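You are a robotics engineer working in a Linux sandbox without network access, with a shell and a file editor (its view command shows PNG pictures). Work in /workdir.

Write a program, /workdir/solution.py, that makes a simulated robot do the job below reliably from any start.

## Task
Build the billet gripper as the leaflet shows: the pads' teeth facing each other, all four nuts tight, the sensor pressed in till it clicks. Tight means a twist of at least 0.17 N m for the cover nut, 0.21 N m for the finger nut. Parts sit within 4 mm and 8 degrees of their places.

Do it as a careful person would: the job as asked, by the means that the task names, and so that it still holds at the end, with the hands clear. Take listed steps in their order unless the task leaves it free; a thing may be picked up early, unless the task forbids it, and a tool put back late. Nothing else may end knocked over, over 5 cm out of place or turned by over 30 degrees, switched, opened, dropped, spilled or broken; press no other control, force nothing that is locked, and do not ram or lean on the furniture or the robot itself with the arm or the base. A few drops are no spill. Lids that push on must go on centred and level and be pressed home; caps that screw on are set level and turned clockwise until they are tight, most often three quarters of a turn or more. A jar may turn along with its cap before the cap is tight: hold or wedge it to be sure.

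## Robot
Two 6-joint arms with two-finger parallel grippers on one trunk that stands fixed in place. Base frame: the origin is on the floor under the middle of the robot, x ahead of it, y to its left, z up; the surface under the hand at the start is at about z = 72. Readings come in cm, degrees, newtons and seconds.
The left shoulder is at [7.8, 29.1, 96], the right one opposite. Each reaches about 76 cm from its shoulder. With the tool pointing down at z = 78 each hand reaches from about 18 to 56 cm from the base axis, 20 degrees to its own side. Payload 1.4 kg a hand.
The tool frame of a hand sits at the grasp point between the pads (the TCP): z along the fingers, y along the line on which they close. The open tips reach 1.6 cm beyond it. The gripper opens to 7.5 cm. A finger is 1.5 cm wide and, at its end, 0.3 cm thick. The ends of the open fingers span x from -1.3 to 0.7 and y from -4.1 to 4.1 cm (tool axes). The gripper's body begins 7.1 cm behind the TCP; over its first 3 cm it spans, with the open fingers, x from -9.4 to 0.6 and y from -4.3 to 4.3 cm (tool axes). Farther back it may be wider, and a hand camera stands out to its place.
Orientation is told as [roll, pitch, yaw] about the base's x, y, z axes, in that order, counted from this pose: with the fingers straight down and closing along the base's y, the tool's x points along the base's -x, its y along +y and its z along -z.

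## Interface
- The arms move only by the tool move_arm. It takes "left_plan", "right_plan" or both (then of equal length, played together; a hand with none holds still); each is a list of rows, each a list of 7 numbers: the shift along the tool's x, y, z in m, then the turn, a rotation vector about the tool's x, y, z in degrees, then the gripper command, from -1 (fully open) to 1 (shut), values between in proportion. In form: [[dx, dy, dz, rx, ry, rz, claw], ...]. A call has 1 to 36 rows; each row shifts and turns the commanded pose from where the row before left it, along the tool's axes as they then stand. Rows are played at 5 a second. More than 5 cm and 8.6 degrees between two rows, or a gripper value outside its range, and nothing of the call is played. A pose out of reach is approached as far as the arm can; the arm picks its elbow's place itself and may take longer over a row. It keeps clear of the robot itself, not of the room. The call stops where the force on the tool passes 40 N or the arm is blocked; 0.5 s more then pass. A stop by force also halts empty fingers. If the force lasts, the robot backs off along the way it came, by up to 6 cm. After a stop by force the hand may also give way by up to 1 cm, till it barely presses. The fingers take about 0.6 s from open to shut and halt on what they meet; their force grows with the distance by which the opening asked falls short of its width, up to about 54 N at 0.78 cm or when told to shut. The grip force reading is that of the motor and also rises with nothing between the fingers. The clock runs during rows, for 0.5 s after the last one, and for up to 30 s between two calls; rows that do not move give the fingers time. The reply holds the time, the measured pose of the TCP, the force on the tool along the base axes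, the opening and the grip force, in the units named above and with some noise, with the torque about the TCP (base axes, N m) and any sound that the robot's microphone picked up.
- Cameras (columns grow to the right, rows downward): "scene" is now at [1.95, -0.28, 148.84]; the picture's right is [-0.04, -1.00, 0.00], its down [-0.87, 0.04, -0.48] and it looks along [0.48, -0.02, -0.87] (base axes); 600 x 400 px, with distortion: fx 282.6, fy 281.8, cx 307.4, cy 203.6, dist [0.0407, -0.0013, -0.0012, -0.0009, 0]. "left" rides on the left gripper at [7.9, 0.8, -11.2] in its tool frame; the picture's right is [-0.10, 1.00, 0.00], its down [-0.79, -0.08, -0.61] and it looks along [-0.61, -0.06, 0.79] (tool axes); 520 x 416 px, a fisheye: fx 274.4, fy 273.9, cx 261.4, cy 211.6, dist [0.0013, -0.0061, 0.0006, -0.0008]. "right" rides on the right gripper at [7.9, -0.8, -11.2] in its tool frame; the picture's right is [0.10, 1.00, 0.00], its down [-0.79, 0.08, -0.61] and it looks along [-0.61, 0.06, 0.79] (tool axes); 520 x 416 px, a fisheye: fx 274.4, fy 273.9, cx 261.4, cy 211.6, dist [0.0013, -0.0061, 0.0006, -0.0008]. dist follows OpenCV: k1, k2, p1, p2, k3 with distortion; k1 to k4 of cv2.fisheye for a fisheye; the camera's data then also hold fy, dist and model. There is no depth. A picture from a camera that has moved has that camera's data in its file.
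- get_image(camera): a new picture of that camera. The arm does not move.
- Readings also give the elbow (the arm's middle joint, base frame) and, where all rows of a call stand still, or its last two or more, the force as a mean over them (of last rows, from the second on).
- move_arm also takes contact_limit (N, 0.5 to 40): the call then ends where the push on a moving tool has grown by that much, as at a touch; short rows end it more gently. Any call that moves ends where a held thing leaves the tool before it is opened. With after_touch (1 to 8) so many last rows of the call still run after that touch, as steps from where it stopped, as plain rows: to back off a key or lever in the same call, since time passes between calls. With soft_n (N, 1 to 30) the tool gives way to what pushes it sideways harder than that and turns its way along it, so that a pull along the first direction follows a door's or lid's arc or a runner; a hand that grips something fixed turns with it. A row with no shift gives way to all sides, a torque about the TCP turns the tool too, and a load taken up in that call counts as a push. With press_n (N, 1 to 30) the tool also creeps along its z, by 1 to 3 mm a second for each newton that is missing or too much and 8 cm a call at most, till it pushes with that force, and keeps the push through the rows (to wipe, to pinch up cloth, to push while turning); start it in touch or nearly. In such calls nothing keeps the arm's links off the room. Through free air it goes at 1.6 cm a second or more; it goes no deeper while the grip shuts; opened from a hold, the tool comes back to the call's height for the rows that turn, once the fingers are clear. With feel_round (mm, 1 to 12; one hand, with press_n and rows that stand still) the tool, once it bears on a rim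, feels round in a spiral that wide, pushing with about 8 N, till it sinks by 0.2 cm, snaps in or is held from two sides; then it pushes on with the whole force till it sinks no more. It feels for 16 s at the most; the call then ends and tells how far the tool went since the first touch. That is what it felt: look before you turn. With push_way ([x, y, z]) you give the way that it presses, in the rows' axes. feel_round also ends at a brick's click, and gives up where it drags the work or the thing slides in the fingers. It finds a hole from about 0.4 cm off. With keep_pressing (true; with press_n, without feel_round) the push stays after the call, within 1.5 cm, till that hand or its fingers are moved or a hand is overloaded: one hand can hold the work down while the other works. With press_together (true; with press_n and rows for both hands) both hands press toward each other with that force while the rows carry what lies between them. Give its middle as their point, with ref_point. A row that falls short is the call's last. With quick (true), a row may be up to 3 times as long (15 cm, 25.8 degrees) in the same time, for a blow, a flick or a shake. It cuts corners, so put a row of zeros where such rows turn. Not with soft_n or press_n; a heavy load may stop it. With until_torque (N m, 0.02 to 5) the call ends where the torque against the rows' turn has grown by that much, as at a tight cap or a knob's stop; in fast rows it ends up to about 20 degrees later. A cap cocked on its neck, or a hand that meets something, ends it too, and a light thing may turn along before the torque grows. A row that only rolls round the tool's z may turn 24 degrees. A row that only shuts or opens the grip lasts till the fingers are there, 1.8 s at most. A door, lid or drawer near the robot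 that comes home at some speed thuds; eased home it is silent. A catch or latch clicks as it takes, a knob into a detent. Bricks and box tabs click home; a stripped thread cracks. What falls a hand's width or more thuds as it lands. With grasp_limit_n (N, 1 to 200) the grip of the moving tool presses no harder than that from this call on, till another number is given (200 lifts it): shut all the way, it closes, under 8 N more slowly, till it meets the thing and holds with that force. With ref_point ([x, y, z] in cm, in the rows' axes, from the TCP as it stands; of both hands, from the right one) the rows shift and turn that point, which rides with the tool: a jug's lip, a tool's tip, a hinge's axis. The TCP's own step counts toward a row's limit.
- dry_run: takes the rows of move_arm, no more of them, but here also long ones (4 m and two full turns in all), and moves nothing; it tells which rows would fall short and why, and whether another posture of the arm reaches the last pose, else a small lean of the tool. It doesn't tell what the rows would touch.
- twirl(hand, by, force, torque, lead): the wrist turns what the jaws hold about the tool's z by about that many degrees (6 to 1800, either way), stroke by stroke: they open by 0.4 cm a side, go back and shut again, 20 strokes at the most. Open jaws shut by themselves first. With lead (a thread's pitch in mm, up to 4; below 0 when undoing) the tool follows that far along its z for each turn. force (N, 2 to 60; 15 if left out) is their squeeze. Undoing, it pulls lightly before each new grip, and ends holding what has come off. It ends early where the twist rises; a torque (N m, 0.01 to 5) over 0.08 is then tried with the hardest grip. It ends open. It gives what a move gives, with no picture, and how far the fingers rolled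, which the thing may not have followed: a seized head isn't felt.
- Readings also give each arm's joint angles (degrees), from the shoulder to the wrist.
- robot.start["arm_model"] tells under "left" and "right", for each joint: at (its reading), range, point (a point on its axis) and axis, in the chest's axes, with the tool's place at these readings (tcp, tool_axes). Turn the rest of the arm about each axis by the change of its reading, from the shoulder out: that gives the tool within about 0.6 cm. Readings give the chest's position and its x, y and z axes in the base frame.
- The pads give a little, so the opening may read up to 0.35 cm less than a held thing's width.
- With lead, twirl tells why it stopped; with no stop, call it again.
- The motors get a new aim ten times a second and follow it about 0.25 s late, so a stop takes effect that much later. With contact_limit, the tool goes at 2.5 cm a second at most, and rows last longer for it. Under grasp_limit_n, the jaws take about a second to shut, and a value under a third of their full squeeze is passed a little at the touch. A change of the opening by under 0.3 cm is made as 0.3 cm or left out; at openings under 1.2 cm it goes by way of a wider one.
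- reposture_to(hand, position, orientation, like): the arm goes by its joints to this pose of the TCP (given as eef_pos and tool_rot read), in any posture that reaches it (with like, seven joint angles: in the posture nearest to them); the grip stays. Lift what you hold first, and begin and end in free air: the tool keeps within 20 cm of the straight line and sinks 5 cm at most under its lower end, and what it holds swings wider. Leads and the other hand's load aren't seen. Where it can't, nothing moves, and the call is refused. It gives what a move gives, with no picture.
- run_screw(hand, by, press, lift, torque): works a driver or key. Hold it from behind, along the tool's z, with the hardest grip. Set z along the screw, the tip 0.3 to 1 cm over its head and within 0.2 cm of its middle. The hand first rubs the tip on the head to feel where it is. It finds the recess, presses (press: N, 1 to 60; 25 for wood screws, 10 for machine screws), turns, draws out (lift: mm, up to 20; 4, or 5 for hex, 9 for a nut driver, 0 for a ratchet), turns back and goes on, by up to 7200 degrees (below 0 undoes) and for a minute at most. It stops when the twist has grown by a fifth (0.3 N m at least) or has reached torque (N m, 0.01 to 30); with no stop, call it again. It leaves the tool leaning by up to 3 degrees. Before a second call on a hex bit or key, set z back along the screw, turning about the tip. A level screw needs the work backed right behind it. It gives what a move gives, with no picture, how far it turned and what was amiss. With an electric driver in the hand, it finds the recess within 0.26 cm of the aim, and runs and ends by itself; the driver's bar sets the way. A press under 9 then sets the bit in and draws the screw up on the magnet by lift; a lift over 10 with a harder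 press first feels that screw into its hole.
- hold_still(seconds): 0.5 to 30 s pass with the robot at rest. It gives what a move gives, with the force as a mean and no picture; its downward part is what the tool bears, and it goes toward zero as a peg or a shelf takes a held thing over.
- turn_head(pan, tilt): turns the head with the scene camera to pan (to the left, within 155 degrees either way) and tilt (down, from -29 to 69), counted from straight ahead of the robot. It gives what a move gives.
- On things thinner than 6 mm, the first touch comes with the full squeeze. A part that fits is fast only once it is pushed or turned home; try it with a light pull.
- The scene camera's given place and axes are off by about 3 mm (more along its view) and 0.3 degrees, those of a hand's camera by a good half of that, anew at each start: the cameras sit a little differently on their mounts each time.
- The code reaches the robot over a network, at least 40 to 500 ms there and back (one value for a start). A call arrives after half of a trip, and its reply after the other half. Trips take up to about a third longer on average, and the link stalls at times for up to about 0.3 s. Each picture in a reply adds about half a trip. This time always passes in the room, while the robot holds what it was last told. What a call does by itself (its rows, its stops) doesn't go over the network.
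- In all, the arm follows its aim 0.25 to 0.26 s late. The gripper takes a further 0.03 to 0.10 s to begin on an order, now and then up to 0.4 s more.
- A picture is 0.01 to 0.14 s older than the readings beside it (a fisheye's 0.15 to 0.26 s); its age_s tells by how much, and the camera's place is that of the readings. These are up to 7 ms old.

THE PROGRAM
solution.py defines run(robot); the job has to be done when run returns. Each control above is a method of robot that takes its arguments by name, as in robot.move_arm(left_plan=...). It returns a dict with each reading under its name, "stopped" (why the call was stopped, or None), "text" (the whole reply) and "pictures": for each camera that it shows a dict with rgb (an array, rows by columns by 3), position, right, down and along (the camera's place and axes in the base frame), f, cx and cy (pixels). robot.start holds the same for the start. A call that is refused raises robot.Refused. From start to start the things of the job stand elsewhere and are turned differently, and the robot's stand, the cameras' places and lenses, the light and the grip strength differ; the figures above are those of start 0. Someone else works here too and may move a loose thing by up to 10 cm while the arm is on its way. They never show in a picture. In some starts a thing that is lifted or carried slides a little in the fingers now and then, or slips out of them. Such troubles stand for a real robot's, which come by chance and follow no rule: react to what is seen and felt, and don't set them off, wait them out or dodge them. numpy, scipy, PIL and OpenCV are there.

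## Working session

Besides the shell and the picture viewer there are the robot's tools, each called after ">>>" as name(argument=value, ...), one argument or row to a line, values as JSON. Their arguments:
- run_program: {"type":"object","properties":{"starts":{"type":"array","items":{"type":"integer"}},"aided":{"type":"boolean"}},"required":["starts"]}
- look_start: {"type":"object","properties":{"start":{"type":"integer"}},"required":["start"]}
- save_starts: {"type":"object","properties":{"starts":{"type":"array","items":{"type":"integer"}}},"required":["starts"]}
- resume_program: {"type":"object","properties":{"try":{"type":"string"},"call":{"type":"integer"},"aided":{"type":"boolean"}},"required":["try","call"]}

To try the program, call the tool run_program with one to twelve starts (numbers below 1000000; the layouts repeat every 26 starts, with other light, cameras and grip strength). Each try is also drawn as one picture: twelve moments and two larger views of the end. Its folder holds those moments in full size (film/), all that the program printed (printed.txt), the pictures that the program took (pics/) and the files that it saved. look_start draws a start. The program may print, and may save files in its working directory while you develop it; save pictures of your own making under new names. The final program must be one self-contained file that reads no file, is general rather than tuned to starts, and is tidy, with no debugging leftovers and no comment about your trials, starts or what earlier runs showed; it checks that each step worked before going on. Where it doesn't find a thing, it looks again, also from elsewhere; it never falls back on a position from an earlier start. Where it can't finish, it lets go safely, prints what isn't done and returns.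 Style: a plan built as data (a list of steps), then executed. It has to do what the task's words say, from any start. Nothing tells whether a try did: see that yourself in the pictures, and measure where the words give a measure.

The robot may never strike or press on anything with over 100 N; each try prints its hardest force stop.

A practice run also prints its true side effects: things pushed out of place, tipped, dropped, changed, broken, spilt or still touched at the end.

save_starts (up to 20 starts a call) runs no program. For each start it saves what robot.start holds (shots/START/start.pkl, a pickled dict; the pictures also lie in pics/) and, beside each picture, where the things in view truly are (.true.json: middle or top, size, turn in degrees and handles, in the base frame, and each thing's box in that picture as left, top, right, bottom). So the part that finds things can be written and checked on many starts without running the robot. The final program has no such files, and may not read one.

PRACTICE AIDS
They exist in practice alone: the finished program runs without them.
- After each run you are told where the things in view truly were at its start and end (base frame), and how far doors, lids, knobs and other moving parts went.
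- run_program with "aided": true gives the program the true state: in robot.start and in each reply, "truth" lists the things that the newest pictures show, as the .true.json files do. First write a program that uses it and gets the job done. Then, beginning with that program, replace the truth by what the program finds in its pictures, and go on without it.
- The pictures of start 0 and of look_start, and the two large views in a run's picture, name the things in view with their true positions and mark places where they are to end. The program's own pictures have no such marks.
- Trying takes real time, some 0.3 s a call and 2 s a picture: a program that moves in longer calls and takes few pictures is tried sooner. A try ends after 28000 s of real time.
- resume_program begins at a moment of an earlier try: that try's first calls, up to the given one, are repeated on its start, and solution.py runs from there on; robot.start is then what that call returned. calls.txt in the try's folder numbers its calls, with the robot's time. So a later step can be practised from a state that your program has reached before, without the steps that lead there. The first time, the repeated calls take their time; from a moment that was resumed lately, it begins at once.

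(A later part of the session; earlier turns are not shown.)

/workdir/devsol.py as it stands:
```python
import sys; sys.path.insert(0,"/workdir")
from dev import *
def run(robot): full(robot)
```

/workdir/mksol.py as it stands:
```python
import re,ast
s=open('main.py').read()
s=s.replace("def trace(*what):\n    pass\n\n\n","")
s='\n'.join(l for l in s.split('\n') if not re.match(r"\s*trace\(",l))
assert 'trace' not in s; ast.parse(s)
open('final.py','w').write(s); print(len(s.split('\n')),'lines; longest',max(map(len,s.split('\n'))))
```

```bash
cd /workdir && python mksol.py && cp -r src src_090 && cp final.py final_090.py && cp devsol.py solution.py
```

```text
2665 lines; longest 146
```

>>> run_program(
  starts=[177,178,179,180,181,182,183,184,185,186,187,197],
  aided=true,
)

```text
start 177: the program ran to its end; ended at 2389 s after 1271 calls; force stops 0; side effects: none; picture: runs/090_start177/film.png
truly, at the start (base frame, cm): wedge piston middle [36.2, -14.4, 75.4], turned -163.0 degrees; cover plate middle [65.1, 25.3, 72.5], turned 160.0 degrees; jaw slider middle [37.6, -21.1, 74.8], turned 156.0 degrees; gripper finger middle [42.6, 33.3, 72.8], turned 88.0 degrees; toothed pad middle [56.1, -37.9, 72.8], turned 58.0 degrees; jaw slider middle [45.6, 1.4, 74.8], turned 69.0 degrees; gripper finger middle [40.7, 18.8, 72.8], turned 132.0 degrees; toothed pad middle [44.9, -22.3, 72.8], turned -151.0 degrees; cover nut middle [54.6, -28.0, 72.7], turned -144.0 degrees; finger nut middle [43.3, -35.1, 72.7], turned 137.0 degrees; cover nut middle [45.4, -8.7, 72.7], turned -66.0 degrees; finger nut middle [38.7, -3.5, 72.7], turned -74.0 degrees; jaw sensor middle [46.4, -42.4, 72.8], turned -163.0 degrees
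truly, at the end (base frame, cm): wedge piston middle [55.9, -1.0, 78.2], turned -163.0 degrees; cover plate middle [55.9, -1.0, 79.1], turned 90.0 degrees; gripper finger middle [51.8, -5.0, 80.4], turned -91.0 degrees; toothed pad middle [48.2, -4.5, 80.9], turned 88.0 degrees; jaw slider middle [55.8, 3.0, 79.4], turned 90.0 degrees; gripper finger middle [51.8, 3.0, 80.4], turned -90.0 degrees; toothed pad middle [48.1, 2.6, 80.9], turned -91.0 degrees; cover nut middle [55.8, -9.6, 80.3], turned -121.0 degrees; finger nut middle [55.7, -5.0, 81.9], turned 173.0 degrees; cover nut middle [55.8, 7.6, 80.3], turned -41.0 degrees; finger nut middle [55.7, 3.0, 81.9], turned -64.0 degrees; jaw sensor middle [51.7, -9.2, 78.8], turned 105.0 degrees; short billet middle [44.8, -57.5, 73.6], turned -87.0 degrees; short billet middle [44.8, -66.0, 73.6], turned -94.0 degrees; short billet middle [57.8, -57.5, 73.6], turned 88.0 degrees

OFF: right slider [-0.1  8.   0.1]; left finger nut [-0.2  0.   0.1]; right finger nut [-0.2 -0.   0.1] | cpu 115 real 1317 MB 405

start 178: the program ran to its end; ended at 2311 s after 1077 calls; force stops 0; side effects: none; picture: runs/090_start178/film.png
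truly, at the start (base frame, cm): wedge piston middle [33.2, 22.3, 75.4], turned -24.0 degrees; cover plate middle [56.3, 38.8, 72.5], turned 71.0 degrees; jaw slider middle [41.7, -4.7, 74.8], turned -55.0 degrees; gripper finger middle [36.4, 11.8, 72.8], turned 59.0 degrees; toothed pad middle [59.6, -27.5, 72.8], turned 89.0 degrees; jaw slider middle [31.4, -28.5, 74.8], turned 169.0 degrees; gripper finger middle [56.9, 24.6, 72.8], turned 88.0 degrees; toothed pad middle [40.8, -20.8, 72.8], turned 175.0 degrees; cover nut middle [58.7, -10.7, 72.7], turned 144.0 degrees; finger nut middle [33.2, -17.0, 72.7], turned -111.0 degrees; cover nut middle [27.7, 4.6, 72.7], turned 96.0 degrees; finger nut middle [34.1, 1.5, 72.7], turned 41.0 degrees; jaw sensor middle [48.1, -8.1, 72.8], turned 17.0 degrees; short billet middle [39.8, -47.5, 73.6], turned -87.0 degrees; short billet middle [39.8, -56.0, 73.6], turned -94.0 degrees; short billet middle [52.8, -47.5, 73.6], turned 88.0 degrees
truly, at the end (base frame, cm): wedge piston middle [50.8, 9.0, 78.2], turned -35.0 degrees; cover plate middle [50.8, 9.0, 79.1], turned -90.0 degrees; gripper finger middle [46.8, 13.1, 80.4], turned -91.0 degrees; toothed pad middle [43.1, 5.5, 80.9], turned 89.0 degrees; gripper finger middle [46.8, 5.0, 80.4], turned -91.0 degrees; toothed pad middle [43.1, 12.8, 80.9], turned -92.0 degrees; cover nut middle [50.8, 0.4, 80.3], turned 160.0 degrees; finger nut middle [50.7, 5.0, 81.9], turned -155.0 degrees; cover nut middle [50.8, 17.6, 80.3], turned -173.0 degrees; finger nut middle [50.7, 13.1, 81.9], turned 91.0 degrees; jaw sensor middle [46.7, 0.8, 78.8], turned 102.0 degrees; short billet middle [39.8, -56.0, 73.6], turned -94.0 degrees; short billet middle [39.8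, -47.5, 73.6], turned -87.0 degrees; short billet middle [52.8, -56.0, 73.6], turned -92.0 degrees; short billet middle [52.8, -47.5, 73.6], turned 88.0 degrees

OFF: left slider unseen; right slider unseen; left pad [-0.   0.2  0. ] | cpu 129 real 1326 MB 428

start 179: the program ran to its end; ended at 2135 s after 1120 calls; force stops 0; side effects: none; picture: runs/090_start179/film.png
truly, at the start (base frame, cm): wedge piston middle [61.5, 0.7, 75.4], turned 125.0 degrees; cover plate middle [55.0, 48.0, 72.5], turned 76.0 degrees; jaw slider middle [34.9, -18.6, 74.8], turned -48.0 degrees; gripper finger middle [42.4, 47.5, 72.8], turned -127.0 degrees; toothed pad middle [54.4, -18.5, 72.8], turned -29.0 degrees; jaw slider middle [58.0, -5.6, 74.8], turned 41.0 degrees; gripper finger middle [36.5, 26.7, 72.8], turned 70.0 degrees; toothed pad middle [52.7, -29.3, 72.8], turned 36.0 degrees; cover nut middle [41.4, 5.5, 72.7], turned 30.0 degrees; finger nut middle [46.3, -3.3, 72.7], turned -111.0 degrees; cover nut middle [38.9, -7.8, 72.7], turned 88.0 degrees; finger nut middle [52.1, -11.1, 72.7], turned -87.0 degrees; jaw sensor middle [41.1, -23.6, 72.8], turned 165.0 degrees; short billet middle [39.8, -42.5, 73.6], turned -87.0 degrees; short billet middle [39.8, -51.0, 73.6], turned -94.0 degrees; short billet middle [52.8, -42.5, 73.6], turned 88.0 degrees
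truly, at the end (base frame, cm): wedge piston middle [50.9, 14.0, 78.2], turned 140.0 degrees; cover plate middle [50.9, 13.9, 79.1], turned -90.0 degrees; jaw slider middle [50.8, 17.9, 79.4], turned -90.0 degrees; gripper finger middle [46.9, 18.0, 80.4], turned -91.0 degrees; toothed pad middle [43.2, 10.4, 80.9], turned 88.0 degrees; jaw slider middle [50.8, 10.0, 79.4], turned 90.0 degrees; gripper finger middle [46.8, 10.0, 80.4], turned -91.0 degrees; toothed pad middle [43.1, 17.6, 80.9], turned -92.0 degrees; cover nut middle [50.8, 5.4, 80.3], turned 9.0 degrees; finger nut middle [50.7, 17.9, 81.9], turned -47.0 degrees; cover nut middle [50.8, 22.6, 80.3], turned 173.0 degrees; finger nut middle [50.7, 10.0, 81.9], turned -64.0 degrees; jaw sensor middle [46.7, 5.8, 78.8], turned 108.0 degrees; short billet middle [39.8, -51.0, 73.6], turned -94.0 degrees; short billet middle [39.8, -42.5, 73.6], turned -87.0 degrees; short billet middle [52.8, -51.0, 73.6], turned -92.0 degrees

OFF: left finger nut [-0.2  0.   0.1]; right finger nut [-0.2  0.1  0.1] | cpu 146 real 1308 MB 408

start 180: the program ran to its end; ended at 2037 s after 1102 calls; force stops 0; side effects: none; picture: runs/090_start180/film.png
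truly, at the start (base frame, cm): wedge piston middle [27.6, 32.5, 75.4], turned 8.0 degrees; cover plate middle [63.4, 28.0, 72.5], turned 72.0 degrees; jaw slider middle [31.6, 10.3, 74.8], turned 50.0 degrees; gripper finger middle [34.4, 23.7, 72.8], turned -126.0 degrees; toothed pad middle [37.7, -27.5, 72.8], turned -104.0 degrees; jaw slider middle [29.4, -0.9, 74.8], turned 97.0 degrees; gripper finger middle [47.6, 25.2, 72.8], turned 2.0 degrees; toothed pad middle [38.3, -36.8, 72.8], turned 135.0 degrees; cover nut middle [52.6, 21.6, 72.7], turned 68.0 degrees; finger nut middle [28.0, -27.5, 72.7], turned -107.0 degrees; cover nut middle [60.7, 0.4, 72.7], turned -79.0 degrees; finger nut middle [39.7, -6.9, 72.7], turned 129.0 degrees; jaw sensor middle [50.7, -15.3, 72.8], turned 82.0 degrees
truly, at the end (base frame, cm): wedge piston middle [50.9, 4.0, 78.2], turned -78.0 degrees; cover plate middle [50.9, 4.0, 79.1], turned 90.0 degrees; gripper finger middle [46.8, 7.9, 80.4], turned -91.0 degrees; toothed pad middle [43.1, 7.5, 80.9], turned -92.0 degrees; gripper finger middle [46.9, 0.0, 80.4], turned -90.0 degrees; toothed pad middle [43.1, 0.5, 80.9], turned 89.0 degrees; cover nut middle [50.8, 12.6, 80.3], turned 85.0 degrees; finger nut middle [50.7, 0.0, 81.9], turned -144.0 degrees; cover nut middle [50.8, -4.6, 80.3], turned -120.0 degrees; finger nut middle [50.7, 7.8, 81.9], turned 126.0 degrees; jaw sensor middle [46.7, -4.2, 78.8], turned 105.0 degrees; short billet middle [39.8, -52.5, 73.6], turned -87.0 degrees; short billet middle [39.8, -61.0, 73.6], turned -94.0 degrees; short billet middle [52.8, -52.5, 73.6], turned 88.0 degrees; short billet middle [52.8, -61.0, 73.6], turned -92.0 degrees

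OFF: left slider [-0.1 -8.   0.1]; left finger nut [-0.2 -0.2  0.1]; right finger nut [-0.2 -0.   0.1] | cpu 115 real 1183 MB 406

start 181: the program ran to its end; ended at 2252 s after 1222 calls; force stops 0; side effects: none; picture: runs/090_start181/film.png
truly, at the start (base frame, cm): wedge piston middle [38.6, 6.0, 75.4], turned 137.0 degrees; cover plate middle [67.2, -5.5, 72.5], turned 70.0 degrees; jaw slider middle [35.0, -32.0, 74.8], turned 30.0 degrees; gripper finger middle [63.1, 15.3, 72.8], turned 105.0 degrees; toothed pad middle [46.8, 4.3, 72.8], turned -132.0 degrees; jaw slider middle [56.0, -19.0, 74.8], turned -13.0 degrees; gripper finger middle [49.9, 18.0, 72.8], turned 114.0 degrees; toothed pad middle [18.0, -34.0, 72.8], turned 92.0 degrees; cover nut middle [17.4, -23.4, 72.7], turned 163.0 degrees; finger nut middle [43.4, -27.4, 72.7], turned 13.0 degrees; cover nut middle [30.0, -8.4, 72.7], turned 72.0 degrees; finger nut middle [35.7, -5.1, 72.7], turned 39.0 degrees; jaw sensor middle [24.9, -12.1, 72.8], turned 150.0 degrees; leaflet middle [68.7, -29.6, 85.3], turned -135.0 degrees
truly, at the end (base frame, cm): wedge piston middle [49.3, -8.3, 78.2], turned 122.0 degrees; cover plate middle [49.4, -8.3, 79.1], turned 45.0 degrees; jaw slider middle [46.5, -11.2, 79.4], turned 44.0 degrees; gripper finger middle [43.7, -8.3, 80.4], turned -137.0 degrees; toothed pad middle [46.6, -0.3, 80.9], turned -137.0 degrees; jaw slider middle [52.1, -5.5, 79.4], turned 44.0 degrees; gripper finger middle [49.4, -2.7, 80.4], turned -136.0 degrees; toothed pad middle [41.4, -5.3, 80.9], turned 43.0 degrees; cover nut middle [43.3, -14.4, 80.3], turned -144.0 degrees; finger nut middle [52.1, -5.5, 81.9], turned 52.0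 degrees; cover nut middle [55.4, -2.2, 80.3], turned 40.0 degrees; finger nut middle [46.4, -11.1, 81.9], turned 26.0 degrees; jaw sensor middle [40.7, -11.2, 78.8], turned 102.0 degrees; short billet middle [10.8, -49.7, 73.6], turned 43.0 degrees; short billet middle [4.8, -55.7, 73.6], turned -137.0 degrees; short billet middle [1.6, -40.5, 73.6], turned -132.0 degrees

OFF:  | cpu 180 real 1398 MB 408

start 182: the program ran to its end; ended at 2140 s after 1146 calls; force stops 0; side effects: none; picture: runs/090_start182/film.png
truly, at the start (base frame, cm): wedge piston middle [43.3, 30.2, 75.4], turned 148.0 degrees; cover plate middle [57.0, 30.2, 72.5], turned -58.0 degrees; jaw slider middle [47.1, -27.3, 74.8], turned -29.0 degrees; gripper finger middle [39.0, 17.6, 72.8], turned 94.0 degrees; toothed pad middle [33.6, -4.4, 72.8], turned -162.0 degrees; jaw slider middle [72.5, -29.4, 74.8], turned -133.0 degrees; gripper finger middle [40.1, 24.7, 72.8], turned -99.0 degrees; toothed pad middle [56.7, -36.6, 72.8], turned -154.0 degrees; cover nut middle [62.9, -18.6, 72.7], turned 8.0 degrees; finger nut middle [29.8, -33.5, 72.7], turned 145.0 degrees; cover nut middle [34.5, 11.5, 72.7], turned -35.0 degrees; finger nut middle [35.8, -32.0, 72.7], turned 116.0 degrees; jaw sensor middle [28.8, -19.5, 72.8], turned -141.0 degrees
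truly, at the end (base frame, cm): wedge piston middle [50.8, -1.0, 78.2], turned 120.0 degrees; cover plate middle [50.9, -0.9, 79.1], turned -90.0 degrees; gripper finger middle [46.8, -5.1, 80.4], turned -90.0 degrees; toothed pad middle [43.1, 2.5, 80.9], turned -92.0 degrees; jaw slider middle [50.8, -5.0, 79.4], turned -90.0 degrees; gripper finger middle [46.9, 2.8, 80.4], turned -91.0 degrees; toothed pad middle [43.1, -4.6, 80.9], turned 89.0 degrees; cover nut middle [50.8, -9.6, 80.3], turned 18.0 degrees; finger nut middle [50.7, -5.0, 81.9], turned -141.0 degrees; cover nut middle [50.8, 7.6, 80.3], turned -16.0 degrees; finger nut middle [50.7, 2.8, 81.9], turned 153.0 degrees; jaw sensor middle [46.7, -9.2, 78.8], turned 104.0 degrees; short billet middle [39.8, -57.5, 73.6], turned -87.0 degrees; short billet middle [39.8, -66.0, 73.6], turned -94.0 degrees; short billet middle [52.8, -57.5, 73.6], turned 88.0 degrees; short billet middle [52.8, -66.0, 73.6], turned -92.0 degrees
Trouble: the right hand was stopped: stopped in row 6 (right hand): the held thing left the tool; the commande
Trouble: the left hand was stopped on its way: stopped in row 5 (left hand): the held thing left the tool; the
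OFF: left slider [-0.1 -0.3  0.1]; left finger [-0.  -0.3  0. ]; right finger [-0.1 -0.2  0. ]; left finger nut [-0.2 -0.3  0.1]; right finger nut [-0.2 -0.1  0.1]; left pad [-0.1 -0.2  0. ] | cpu 149 real 1334 MB 404

start 183: the program ran to its end; ended at 2083 s after 1129 calls; force stops 0; side effects: none; picture: runs/090_start183/film.png
truly, at the start (base frame, cm): wedge piston middle [56.5, 19.2, 75.4], turned 70.0 degrees; cover plate middle [68.3, 39.0, 72.5], turned 95.0 degrees; jaw slider middle [30.3, -1.3, 74.8], turned 127.0 degrees; gripper finger middle [39.2, 33.9, 72.8], turned 96.0 degrees; toothed pad middle [57.1, -17.6, 72.8], turned 52.0 degrees; jaw slider middle [35.4, -19.6, 74.8], turned 38.0 degrees; gripper finger middle [40.9, 23.9, 72.8], turned -169.0 degrees; toothed pad middle [54.3, -27.2, 72.8], turned 115.0 degrees; cover nut middle [36.6, 4.2, 72.7], turned 148.0 degrees; finger nut middle [50.9, -14.1, 72.7], turned -34.0 degrees; cover nut middle [41.4, -24.7, 72.7], turned 177.0 degrees; finger nut middle [39.1, -4.4, 72.7], turned 12.0 degrees; jaw sensor middle [37.5, -11.1, 72.8], turned -90.0 degrees
truly, at the end (base frame, cm): wedge piston middle [50.9, 4.0, 78.2], turned 50.0 degrees; cover plate middle [50.8, 4.0, 79.1], turned -90.0 degrees; jaw slider middle [50.8, 0.1, 79.4], turned 91.0 degrees; gripper finger middle [46.8, 0.0, 80.4], turned -89.0 degrees; toothed pad middle [43.1, 0.3, 80.9], turned 89.0 degrees; jaw slider middle [50.8, 8.0, 79.4], turned 89.0 degrees; gripper finger middle [46.8, 8.0, 80.4], turned -90.0 degrees; toothed pad middle [43.1, 7.6, 80.9], turned -91.0 degrees; cover nut middle [50.8, 12.6, 80.3], turned -163.0 degrees; finger nut middle [50.7, 0.1, 81.9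], turned -26.0 degrees; cover nut middle [50.8, -4.6, 80.3], turned -155.0 degrees; finger nut middle [50.7, 8.0, 81.9], turned 28.0 degrees; jaw sensor middle [46.7, -4.2, 78.8], turned 130.0 degrees; short billet middle [39.8, -52.5, 73.6], turned -87.0 degrees; short billet middle [39.8, -61.0, 73.6], turned -94.0 degrees; short billet middle [52.8, -52.5, 73.6], turned 88.0 degrees

OFF:  | cpu 154 real 1273 MB 383

start 184: the program ran to its end; ended at 2172 s after 1103 calls; force stops 0; side effects: none; picture: runs/090_start184/film.png
truly, at the start (base frame, cm): wedge piston middle [60.2, 24.7, 75.4], turned -122.0 degrees; cover plate middle [39.0, 44.0, 72.5], turned 175.0 degrees; jaw slider middle [61.2, -0.6, 74.8], turned 127.0 degrees; gripper finger middle [36.5, 26.5, 72.8], turned 140.0 degrees; toothed pad middle [51.2, -8.0, 72.8], turned -100.0 degrees; jaw slider middle [38.3, -25.3, 74.8], turned 48.0 degrees; gripper finger middle [56.8, 37.0, 72.8], turned 106.0 degrees; toothed pad middle [58.5, -28.3, 72.8], turned -116.0 degrees; cover nut middle [62.4, 12.1, 72.7], turned 141.0 degrees; finger nut middle [35.1, -14.8, 72.7], turned 116.0 degrees; cover nut middle [37.7, 17.7, 72.7], turned 149.0 degrees; finger nut middle [40.3, 0.6, 72.7], turned -36.0 degrees; jaw sensor middle [44.0, -14.4, 72.8], turned -147.0 degrees; short billet middle [39.8, -47.5, 73.6], turned -87.0 degrees; short billet middle [39.8, -56.0, 73.6], turned -94.0 degrees; short billet middle [52.8, -47.5, 73.6], turned 88.0 degrees
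truly, at the end (base frame, cm): wedge piston middle [50.8, 9.0, 78.2], turned -147.0 degrees; cover plate middle [50.9, 9.0, 79.1], turned 90.0 degrees; gripper finger middle [46.9, 13.1, 80.4], turned -91.0 degrees; toothed pad middle [43.2, 12.7, 80.9], turned -92.0 degrees; gripper finger middle [46.9, 5.1, 80.4], turned -89.0 degrees; toothed pad middle [43.1, 5.4, 80.9], turned 90.0 degrees; cover nut middle [50.8, 0.4, 80.3], turned 166.0 degrees; finger nut middle [50.7, 13.1, 81.9], turned 154.0 degrees; cover nut middle [50.8, 17.6, 80.3], turned -156.0 degrees; finger nut middle [50.7, 5.2, 81.9], turned -49.0 degrees; jaw sensor middle [46.7, 0.8, 78.8], turned 106.0 degrees; short billet middle [39.8, -56.0, 73.6], turned -94.0 degrees; short billet middle [39.8, -47.5, 73.6], turned -87.0 degrees; short billet middle [52.8, -56.0, 73.6], turned -92.0 degrees; short billet middle [52.8, -47.5, 73.6], turned 88.0 degrees

OFF: left slider unseen; right slider unseen; left finger nut [-0.2  0.1  0.1]; right finger nut [-0.2  0.2  0.1] | cpu 137 real 1278 MB 376

start 185: the program ran to its end; ended at 2483 s after 1285 calls; force stops 0; side effects: none; picture: runs/090_start185/film.png
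truly, at the start (base frame, cm): wedge piston middle [45.3, 18.2, 75.4], turned 107.0 degrees; cover plate middle [57.9, 32.5, 72.5], turned -64.0 degrees; jaw slider middle [71.9, -1.2, 74.8], turned 99.0 degrees; gripper finger middle [37.8, 22.4, 72.8], turned -34.0 degrees; toothed pad middle [64.5, -33.0, 72.8], turned -13.0 degrees; jaw slider middle [70.6, -16.5, 74.8], turned 92.0 degrees; gripper finger middle [67.5, 13.3, 72.8], turned 31.0 degrees; toothed pad middle [55.2, -13.2, 72.8], turned 101.0 degrees; cover nut middle [38.1, 2.1, 72.7], turned 152.0 degrees; finger nut middle [34.1, -21.4, 72.7], turned -177.0 degrees; cover nut middle [47.7, -17.5, 72.7], turned -34.0 degrees; finger nut middle [44.6, -26.3, 72.7], turned 42.0 degrees; jaw sensor middle [44.6, -2.0, 72.8], turned -144.0 degrees; short billet middle [44.8, -52.5, 73.6], turned -87.0 degrees; short billet middle [44.8, -61.0, 73.6], turned -94.0 degrees; short billet middle [57.8, -52.5, 73.6], turned 88.0 degrees
truly, at the end (base frame, cm): wedge piston middle [55.8, 4.0, 78.2], turned 94.0 degrees; cover plate middle [55.8, 4.1, 79.1], turned -90.0 degrees; jaw slider middle [55.8, 7.8, 79.4], turned 89.0 degrees; gripper finger middle [51.8, 7.9, 80.4], turned -91.0 degrees; toothed pad middle [48.1, 0.4, 80.9], turned 89.0 degrees; jaw slider middle [55.8, 0.0, 79.4], turned 89.0 degrees; gripper finger middle [51.8, 0.0, 80.4], turned -90.0 degrees; toothed pad middle [48.1, 7.6, 80.9], turned -92.0 degrees; cover nut middle [55.8, 12.6, 80.3], turned -174.0 degrees; finger nut middle [55.7, 7.8, 81.9], turned -128.0 degrees; cover nut middle [55.8, -4.6, 80.3], turned -25.0 degrees; finger nut middle [55.7, 0.0, 81.9], turned 62.0 degrees; jaw sensor middle [51.7, -4.2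, 78.8], turned 105.0 degrees; short billet middle [44.8, -52.5, 73.6], turned -87.0 degrees; short billet middle [44.8, -61.0, 73.6], turned -94.0 degrees; short billet middle [57.8, -52.5, 73.6], turned 88.0 degrees
Trouble: the left hand was stopped on its way: stopped in row 6 (left hand): the held thing left the tool; the
OFF: left slider [ 0.  -0.3  0.1]; left finger nut [-0.1 -0.3  0.1] | cpu 187 real 1488 MB 407

start 186: the program ran to its end; ended at 2436 s after 1368 calls; force stops 0; side effects: none; picture: runs/090_start186/film.png
truly, at the start (base frame, cm): wedge piston middle [55.6, 17.0, 75.4], turned 119.0 degrees; cover plate middle [46.5, 26.2, 72.5], turned -169.0 degrees; jaw slider middle [45.8, -26.8, 74.8], turned -134.0 degrees; gripper finger middle [66.8, 14.0, 72.8], turned -170.0 degrees; toothed pad middle [44.3, -10.5, 72.8], turned 154.0 degrees; jaw slider middle [43.1, -47.5, 74.8], turned -37.0 degrees; gripper finger middle [33.8, -9.3, 72.8], turned 7.0 degrees; toothed pad middle [71.8, -29.8, 72.8], turned -163.0 degrees; cover nut middle [39.3, -4.8, 72.7], turned 33.0 degrees; finger nut middle [33.1, -21.4, 72.7], turned -70.0 degrees; cover nut middle [54.3, -25.2, 72.7], turned 147.0 degrees; finger nut middle [67.0, -14.5, 72.7], turned -124.0 degrees; jaw sensor middle [39.0, -29.0, 72.8], turned 84.0 degrees
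truly, at the end (base frame, cm): wedge piston middle [55.8, -6.0, 78.2], turned 104.0 degrees; cover plate middle [55.8, -6.0, 79.1], turned -90.0 degrees; jaw slider middle [55.7, -2.1, 79.4], turned -90.0 degrees; gripper finger middle [51.8, -10.0, 80.4], turned -90.0 degrees; toothed pad middle [48.1, -9.7, 80.9], turned 89.0 degrees; jaw slider middle [55.8, -10.0, 79.4], turned -89.0 degrees; gripper finger middle [51.8, -2.1, 80.4], turned -90.0 degrees; toothed pad middle [48.1, -2.5, 80.9], turned -92.0 degrees; cover nut middle [55.8, 2.6, 80.3], turned 37.0 degrees; finger nut middle [55.7, -10.0, 81.9], turned -61.0 degrees; cover nut middle [55.8, -14.6, 80.3], turned 160.0 degrees; finger nut middle [55.7, -2.1, 81.9], turned -107.0 degrees; jaw sensor middle [51.7, -14.2, 78.8], turned 103.0 degrees; short billet middle [44.8, -62.5, 73.6], turned -87.0 degrees; short billet middle [44.8, -71.0, 73.6], turned -94.0 degrees; short billet middle [57.8, -62.5, 73.6], turned 88.0 degrees

OFF:  | cpu 133 real 1403 MB 404

start 187: the program ran to its end; ended at 8482 s after 3020 calls; force stops 0; side effects: none; picture: runs/090_start187/film.png
truly, at the start (base frame, cm): wedge piston middle [44.1, 23.0, 75.4], turned -108.0 degrees; cover plate middle [58.5, 39.3, 72.5], turned 75.0 degrees; jaw slider middle [39.7, 6.8, 74.8], turned -98.0 degrees; gripper finger middle [45.5, 36.7, 72.8], turned -114.0 degrees; toothed pad middle [42.0, -2.3, 72.8], turned -177.0 degrees; jaw slider middle [70.3, -15.4, 74.8], turned -15.0 degrees; gripper finger middle [35.0, 40.4, 72.8], turned -173.0 degrees; toothed pad middle [41.6, -27.0, 72.8], turned -25.0 degrees; cover nut middle [36.0, 21.4, 72.7], turned -93.0 degrees; finger nut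 middle [63.2, -4.0, 72.7], turned -171.0 degrees; cover nut middle [47.5, -28.0, 72.7], turned 21.0 degrees; finger nut middle [38.0, -14.9, 72.7], turned -60.0 degrees; jaw sensor middle [45.9, 6.4, 72.8], turned -135.0 degrees; short billet middle [44.8, -42.5, 73.6], turned -87.0 degrees; short billet middle [44.8, -51.0, 73.6], turned -94.0 degrees; short billet middle [57.8, -42.5, 73.6], turned 88.0 degrees
truly, at the end (base frame, cm): wedge piston middle [55.9, 14.0, 78.2], turned -112.0 degrees; cover plate middle [55.9, 14.0, 79.1], turned -90.0 degrees; jaw slider middle [55.9, 17.9, 79.4], turned -90.0 degrees; gripper finger middle [45.5, 36.7, 72.8], turned -114.0 degrees; toothed pad middle [42.0, -2.3, 72.8], turned -177.0 degrees; jaw slider middle [55.9, 9.9, 79.4], turned 90.0 degrees; gripper finger middle [35.0, 40.4, 72.8], turned -173.0 degrees; toothed pad middle [41.6, -27.0, 72.8], turned -25.0 degrees; cover nut middle [55.8, 22.6, 80.3], turned -73.0 degrees; finger nut middle [63.2, -4.0, 72.7], turned -171.0 degrees; cover nut middle [49.7, -34.0, 72.7], turned 25.0 degrees; finger nut middle [38.0, -14.9, 72.7], turned -60.0 degrees; jaw sensor middle [34.0, -3.9, 72.8], turned -150.0 degrees; short billet middle [44.8, -51.0, 73.6], turned -94.0 degrees; short billet middle [44.8, -42.5, 73.6], turned -87.0 degrees; short billet middle [57.8, -51.0, 73.6], turned -92.0 degrees
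Trouble: no cover nut is to be seen.
Trouble: no cover nut is to be seen.
Trouble: no cover nut is to be seen.
Trouble: no cover nut is to be seen.
Trouble: no cover nut is to be seen.
Trouble: no cover nut is to be seen.
Trouble: no cover nut is to be seen.
Trouble: no cover nut is to be seen.
OFF: right cover nut [-0.1 17.2  0.1]; left finger [-6.4 18.7 -7.6]; right finger [-6.4 26.7 -7.6]; left finger nut [  7.3 -22.   -9.1]; right finger nut [  7.3 -14.   -9.1]; left pad [ -6.2 -19.9  -8.1]; right pad [ -6.2 -12.7  -8.1]; sensor [-17.8  -9.7  -5.9] | cpu 970 real 4135 MB 402

start 197: the program ran to its end; ended at 2311 s after 1183 calls; force stops 0; side effects: none; picture: runs/090_start197/film.png
truly, at the start (base frame, cm): wedge piston middle [31.2, 31.7, 75.4], turned -16.0 degrees; cover plate middle [35.9, 50.2, 72.5], turned 168.0 degrees; jaw slider middle [74.9, -5.6, 74.8], turned -64.0 degrees; gripper finger middle [33.2, 12.2, 72.8], turned -52.0 degrees; toothed pad middle [54.1, 31.7, 72.8], turned 121.0 degrees; jaw slider middle [56.6, -4.8, 74.8], turned 82.0 degrees; gripper finger middle [52.7, 45.3, 72.8], turned -179.0 degrees; toothed pad middle [33.6, -7.7, 72.8], turned 27.0 degrees; cover nut middle [47.0, -13.7, 72.7], turned -18.0 degrees; finger nut middle [58.4, 8.2, 72.7], turned 38.0 degrees; cover nut middle [63.1, 14.0, 72.7], turned 20.0 degrees; finger nut middle [30.1, -24.1, 72.7], turned 115.0 degrees; jaw sensor middle [48.9, -4.4, 72.8], turned -100.0 degrees; short billet middle [39.8, -42.5, 73.6], turned -87.0 degrees; short billet middle [39.8, -51.0, 73.6], turned -94.0 degrees; short billet middle [52.8, -42.5, 73.6], turned 88.0 degrees
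truly, at the end (base frame, cm): wedge piston middle [50.7, 14.1, 78.2], turned -11.0 degrees; cover plate middle [50.8, 14.1, 79.1], turned 90.0 degrees; jaw slider middle [50.8, 10.0, 79.4], turned 90.0 degrees; gripper finger middle [46.8, 10.0, 80.4], turned -91.0 degrees; toothed pad middle [43.1, 17.6, 80.9], turned -91.0 degrees; jaw slider middle [50.8, 18.0, 79.4], turned 91.0 degrees; gripper finger middle [46.8, 18.0, 80.4], turned -90.0 degrees; toothed pad middle [43.1, 10.5, 80.9], turned 89.0 degrees; cover nut middle [50.8, 22.6, 80.3], turned 14.0 degrees; finger nut middle [50.7, 18.0, 81.9], turned 35.0 degrees; cover nut middle [50.8, 5.4, 80.3], turned 40.0 degrees; finger nut middle [50.7, 10.0, 81.9], turned 160.0 degrees; jaw sensor middle [46.7, 5.8, 78.8], turned 100.0 degrees; short billet middle [39.8, -51.0, 73.6], turned -94.0 degrees; short billet middle [39.8, -42.5, 73.6], turned -87.0 degrees; short billet middle [52.8, -51.0, 73.6], turned -92.0 degrees

OFF:  | cpu 158 real 1378 MB 410
```

```bash
cd /workdir && cp final_085.py solution.py && for f in runs/090_*/log.txt; do echo "$(basename $(dirname $f)) leant:$(grep -c leant $f) narrow:$(grep -c narrow $f) $(grep 'pad off' $f | awk '{print $4}' | tr '\n' ' ')"; done
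```

```text
090_start177 leant:0 narrow:0 0.04 0.14 0.04 0.11 
090_start178 leant:0 narrow:0 0.17 0.13 0.2 0.14 
090_start179 leant:0 narrow:0 0.25 0.01 0.4 0.03 0.02 -0.01 
090_start180 leant:0 narrow:0 -0.05 0.04 -0.02 0.05 
090_start181 leant:0 narrow:2 0.13 0.1 0.03 0.08 
090_start182 leant:0 narrow:0 -0.06 -0.03 -0.06 -0.05 
090_start183 leant:0 narrow:0 0.0 0.23 -0.06 0.03 -0.07 
090_start184 leant:0 narrow:0 0.16 0.25 -0.01 0.18 0.01 
090_start185 leant:0 narrow:0 0.02 -0.02 0.03 0.0 
090_start186 leant:0 narrow:0 -0.02 0.2 -0.09 -0.01 -0.08 
090_start187 leant:0 narrow:0 
090_start197 leant:0 narrow:0 0.38 0.02 0.04 0.02 0.07 
```

```bash
cd /workdir && ls runs | tail -30 && ls runs/090_start187 | head -50 && cat dev.py | head -150
```

```text
086_start161
086_start162
086_start163
086_start164
087_start155
088_start165
088_start166
088_start167
088_start168
088_start169
088_start170
088_start171
088_start172
088_start173
088_start174
088_start175
088_start176
089_start171
090_start177
090_start178
090_start179
090_start180
090_start181
090_start182
090_start183
090_start184
090_start185
090_start186
090_start187
090_start197
calls.txt
film
film.png
follow.pkl
log.txt
m
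meas.pkl
pics
play.pkl
printed.txt
solution.py
state_0.pkl
state_1.pkl
state_2.pkl
state_3.pkl
state_4.pkl
state_5.pkl
state_t1378.pkl
state_t1532.pkl
state_t1678.pkl
state_t1814.pkl
state_t2089.pkl
state_t2356.pkl
state_t2625.pkl
state_t2757.pkl
state_t2893.pkl
state_t3017.pkl
"""development helpers: tracing, drawing, state saving"""
import sys,pickle,time,os,traceback
import main
from main import *
np.set_printoptions(precision=2,suppress=True,linewidth=220)
class Spy:
    def __init__(s,robot): s._r=robot; s.calls=0; s.start=robot.start; s.Refused=robot.Refused; s.truth=None; s.npic=0; s.time=0
    def __getattr__(s,n):
        if n.startswith('_'): raise AttributeError(n)
        f=getattr(s._r,n)
        def g(**k):
            r=f(**k); s.calls+=1; s.npic+=n=='get_image'; s.time=r.get('time',s.time)
            if r.get("truth"): s.truth=r["truth"]
            extra=[l for l in r['text'].split('\n') if not l.startswith(('left','right','chest','head','time','stops so'))]
            if extra and n!='get_image': print('   #%d %s: %s'%(s.calls,n,extra))
            return r
        return g
TRUE={'piston':'piston','slider':'slider','cover':'plate','cover nut':'cover nut','finger':'gripper finger','finger nut':'finger nut','pad':'pad','sensor':'sensor'}
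ROUTE=[]; QUIET=set(); SPY=[None]; SAVE=[True]
def overlay(picture,items,size=420,gain=1.4):
    a=np.clip(255*(picture.rgb[:,:,::-1]/255.*gain)**0.8,0,255).astype(np.uint8)
    U=np.vstack([picture.outline(sh,T,o)[1] for sh,T,o in items]+[np.zeros((0,2))]); h,w=a.shape[:2]
    c=(max(0,int(U[:,0].min())-14),max(0,int(U[:,1].min())-14),min(w,int(U[:,0].max())+14),min(h,int(U[:,1].max())+14)) if len(U) else (0,0,w,h)
    k=size/max(c[2]-c[0],c[3]-c[1]); a=cv2.resize(a[c[1]:c[3],c[0]:c[2]],None,fx=k,fy=k,interpolation=cv2.INTER_CUBIC)
    for u in (U-c[:2]+.5)*k-.5: cv2.circle(a,(int(u[0]*16),int(u[1]*16)),13,(0,0,255),-1,cv2.LINE_AA,4)
    return a[::-1,::-1].copy() if picture.fisheye else a
def trace(what,*a):
    c=SPY[0].calls if SPY[0] else 0
    if what=='measure':
        picture,thing,fit,blur,surprise=a
        if SPY[0] and picture.arm:
            with open('meas.pkl','ab') as f: pickle.dump(dict(c=c,arm=picture.arm.name,q=picture.arm.q,cmd=picture.arm.command,mount=picture.arm.mount,kind=thing.kind.name,held=thing.holder and thing.holder.name,T=fit.pose,told=fit.told,quality=fit.quality,npic=SPY[0].npic),f)
        if thing.kind.name not in QUIET or surprise>3.5 or fit.quality<.55: print('  #%d %s sees %s%s q%.2f n%d blur %.1f surprise %.1f'%(c,picture.arm.name[0] if picture.arm else 'head',thing.kind.name,'(held)' if thing.holder else '',fit.quality,fit.amount,blur,surprise))
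        if SAVE[0]:
            os.makedirs('m',exist_ok=True); im=overlay(picture,[(thing.kind.shape,fit.pose,thing)]); cv2.putText(im,'%d q%.2f'%(c,fit.quality),(3,14),0,.5,(0,255,255),1); cv2.imwrite('m/%04d_%s.jpg'%(c,thing.kind.name.replace(' ','')),im)
    elif what=='route': ROUTE.append(a[0]); del ROUTE[:-18]
    elif what=='trouble': save(a[0],'t%d'%c); traceback.print_exc(limit=-4,file=sys.stdout) if 'free way' in str(sys.exc_info()[1]) else 0
    elif what=='done':
        save(a[0],str(a[1]))
        if a[1]==0: stock(a[0])
        else: tru(a[0],TRUE[(STEPS+CHECKS)[a[1]-1].kind.name])
    else: print('#%d'%c,what,*[np.round(x,2) if isinstance(x,(float,np.floating)) else x for x in a])
main.trace=trace
def spy(robot): SPY[0]=Spy(robot); return SPY[0]
KINDS={k.name:k for k in PARTS+(HOUSING,BLOCK)}
class P(pickle.Pickler):
    def persistent_id(s,o):
        if isinstance(o,Kind): return o.name
        if isinstance(o,Spy): return 'robot'
        if isinstance(o,Step): return '#'+o.name
class U(pickle.Unpickler):
    def persistent_load(s,i): return SPY[0] if i=='robot' else next(s for s in STEPS if s.name==i[1:]) if i[0]=='#' else KINDS[i]
def save(b,tag):
    with open('state_%s.pkl'%tag,'wb') as f: P(f).dump((b,SPY[0].calls))
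    print('== saved',tag,'at call',SPY[0].calls,'time',SPY[0].time,'real %.0f'%(time.time()-T0))
def load(run,tag):
    b,c=U(open('/workdir/runs/%s/state_%s.pkl'%(run,tag),'rb')).load()
    if SPY[0]: SPY[0].calls=c
    K=b.knowledge
    if len(K.errors)<K.SIZE:
        ix=np.r_[0:30,36:66,72:K.SIZE]; e=np.zeros(K.SIZE); e[ix]=K.errors; D=np.zeros((K.SIZE,K.SIZE)); D[np.ix_(ix,ix)]=K.doubt; K.errors,K.doubt=e,D
        b.arms[0].slot=slice(0,36); b.arms[1].slot=slice(36,72)
        for t in K.things: t.slot=slice(t.slot.start+12,t.slot.stop+12)
    b.knowledge.arms=b.arms; b.__class__=Builder
    for a in b.arms: a.barred=getattr(a,'barred',[]); a.backlash=getattr(a,'backlash',np.zeros(6)); a.rest=aim((22,54*a.side,99),55*a.side,0)
    if not hasattr(b,'paper'): b.paper=np.zeros(EXTENT,bool)
    b.lost=getattr(b,'lost',[]); b.last_seen=getattr(b,'last_seen',{}); b.refuted=getattr(b,'refuted',[]); b.upset=getattr(b,'upset',set())
    for t in b.knowledge.things: t.missed=getattr(t,"missed",[]); t.failures=getattr(t,"failures",0)
    for s in STEPS:
        if s.name in b.built: b.built[s.name].step=s
    return b
def fresh(robot):
    b=Builder(robot); b.survey(); b.built['housing']=b.housing; stock(b)
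    for a in b.arms: b.calibrate(a); b.park(a)
    print(b.housing.pose[:3,3],heading(b.housing.pose),[b.knowledge.errors[a.slot][[0,1,2,3,4,5,24,25,26]] for a in b.arms])
    return b
def tru(b,name):
    for t in SPY[0].truth or []:
        if name in t['name']: print('   TRUE',t['name'],t['centre'],t['yaw'],t['tilt'])
def heading(T,k=0): return np.arctan2(T[1,k],T[0,k])/RAD
def stock(b):
    print('stock:','; '.join('%s %.2f %s %.0f'%(t.kind.name,t.score,t.centre().round(1),heading(t.world(),2*(t.kind is SENSOR))) for t in b.knowledge.things))
T0=time.time()

def meas(run):
    out=[]
    with open('/workdir/runs/%s/meas.pkl'%run,'rb') as f:
        while True:
            try: out.append(pickle.load(f))
            except EOFError: return out

_play=Arm.play; LOUD=[False]
def play(self,*c,**k):
    c0,q0=self.command.copy(),self.q.copy(); r=_play(self,*c,**k)
    with open('play.pkl','ab') as f: pickle.dump(dict(c=SPY[0].calls,arm=self.name,c0=c0,q0=q0,c1=self.command.copy(),q1=self.q.copy(),n=len(c),k=k,load=self.load and self.load.kind.name,force=self.reply[self.name+'_force'],torque=self.reply[self.name+'_torque'],opening=self.opening),f)
    if LOUD[0]: print('   #%d dc'%SPY[0].calls,self.command-c0,'dq',self.q-q0,'lag',self.command-self.q)
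    return r
Arm.play=play
def plays(run):
    out=[]
    with open('/workdir/runs/%s/play.pkl'%run,'rb') as f:
        while True:
            try: out.append(pickle.load(f))
            except EOFError: return out
_follow=Arm.follow
def follow(self,*r,**k):
    a=r[-2] if len(r)>1 else self.q; res=_follow(self,*r,**k)
    if r:
      with open('follow.pkl','ab') as f: pickle.dump(dict(c=SPY[0].calls,arm=self.name,a=a,b=r[-1],q=self.q,cmd=self.command,k=k,load=self.load and self.load.kind.name,com=None if self.load is None else apply(self.load.pose,self.load.kind.middle),by=sys._getframe(1).f_code.co_name+'/'+sys._getframe(2).f_code.co_name),f)
    return res
Arm.follow=follow
def logs(run,name):
    out=[]
    try:
      with open('/workdir/runs/%s/%s.pkl'%(run,name),'rb') as f:
        while True: out.append(pickle.load(f))
    except (EOFError,FileNotFoundError): return out
def snap(b,a,name,point=None,r=70,k=4):
    p=b.picture(a); im=np.clip(255*(p.rgb[:,:,::-1]/255.*1.4)**0.75,0,255).astype(np.uint8)
    if point is not None:
        u=p.project(apply(inverse(b.camera(p)),point)); im=cv2.resize(cv2.getRectSubPix(im,(2*r,2*r),(float(u[0]),float(u[1]))),None,fx=k,fy=k,interpolation=cv2.INTER_CUBIC)
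    cv2.imwrite('s_%s.png'%name,im[::-1,::-1] if a else im)

def go(robot,run=None,k=0,upto=15):
    robot=spy(robot); QUIET.update(KINDS)
    if run is None: return main.run(robot)
    b=load(run,str(k))
    if k==0: persist(b,lambda:b.clear_for(STEPS))
    for i in range(k,upto):
        persist(b,lambda:(STEPS+CHECKS)[i].action(b,(STEPS+CHECKS)[i])); trace('done',b,i+1)
    if upto==15: b.finish()
    return b

NM={'wedge piston':PISTON,'cover plate':COVER,'jaw slider':SLIDER,'gripper finger':FINGER,'toothed pad':PAD,'cover nut':COVER_NUT,'finger nut':FINGER_NUT,'jaw sensor':SENSOR}
def verdict():
    r=SPY[0]; r.get_image(camera='scene'); T=r.truth or []
    c=[t for t in T if t['name']=='cover plate']
    if not c: return 'no cover seen'
    h=min((shift(*c[0]['centre'][:2],72)@turn('z',a) for a in (0,-45,45)),key=lambda h:abs((heading(h)+90-c[0]['yaw']+90)%180-90)); out=[]
    for s in STEPS:
        p=apply(h@place_in_housing(s),s.kind.middle); o=[np.array(t['centre'])-p for t in T if NM.get(t['name']) is s.kind]
        d=min(o,key=np.linalg.norm) if o else None
        if d is None or np.linalg.norm(d)>.22: out.append('%s %s'%(s.name,'unseen' if d is None else d.round(1)))
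    return '; '.join(out)
def full(robot,*a,**k):
    import resource
    keep=sys.stdout; sys.stdout=open('log.txt','w',buffering=1)
    try: go(robot,*a,**k); v=verdict()
    except Exception: traceback.print_exc(file=sys.stdout); v='CRASH '+traceback.format_exc()[-300:]
    sys.stdout.close(); sys.stdout=keep
```

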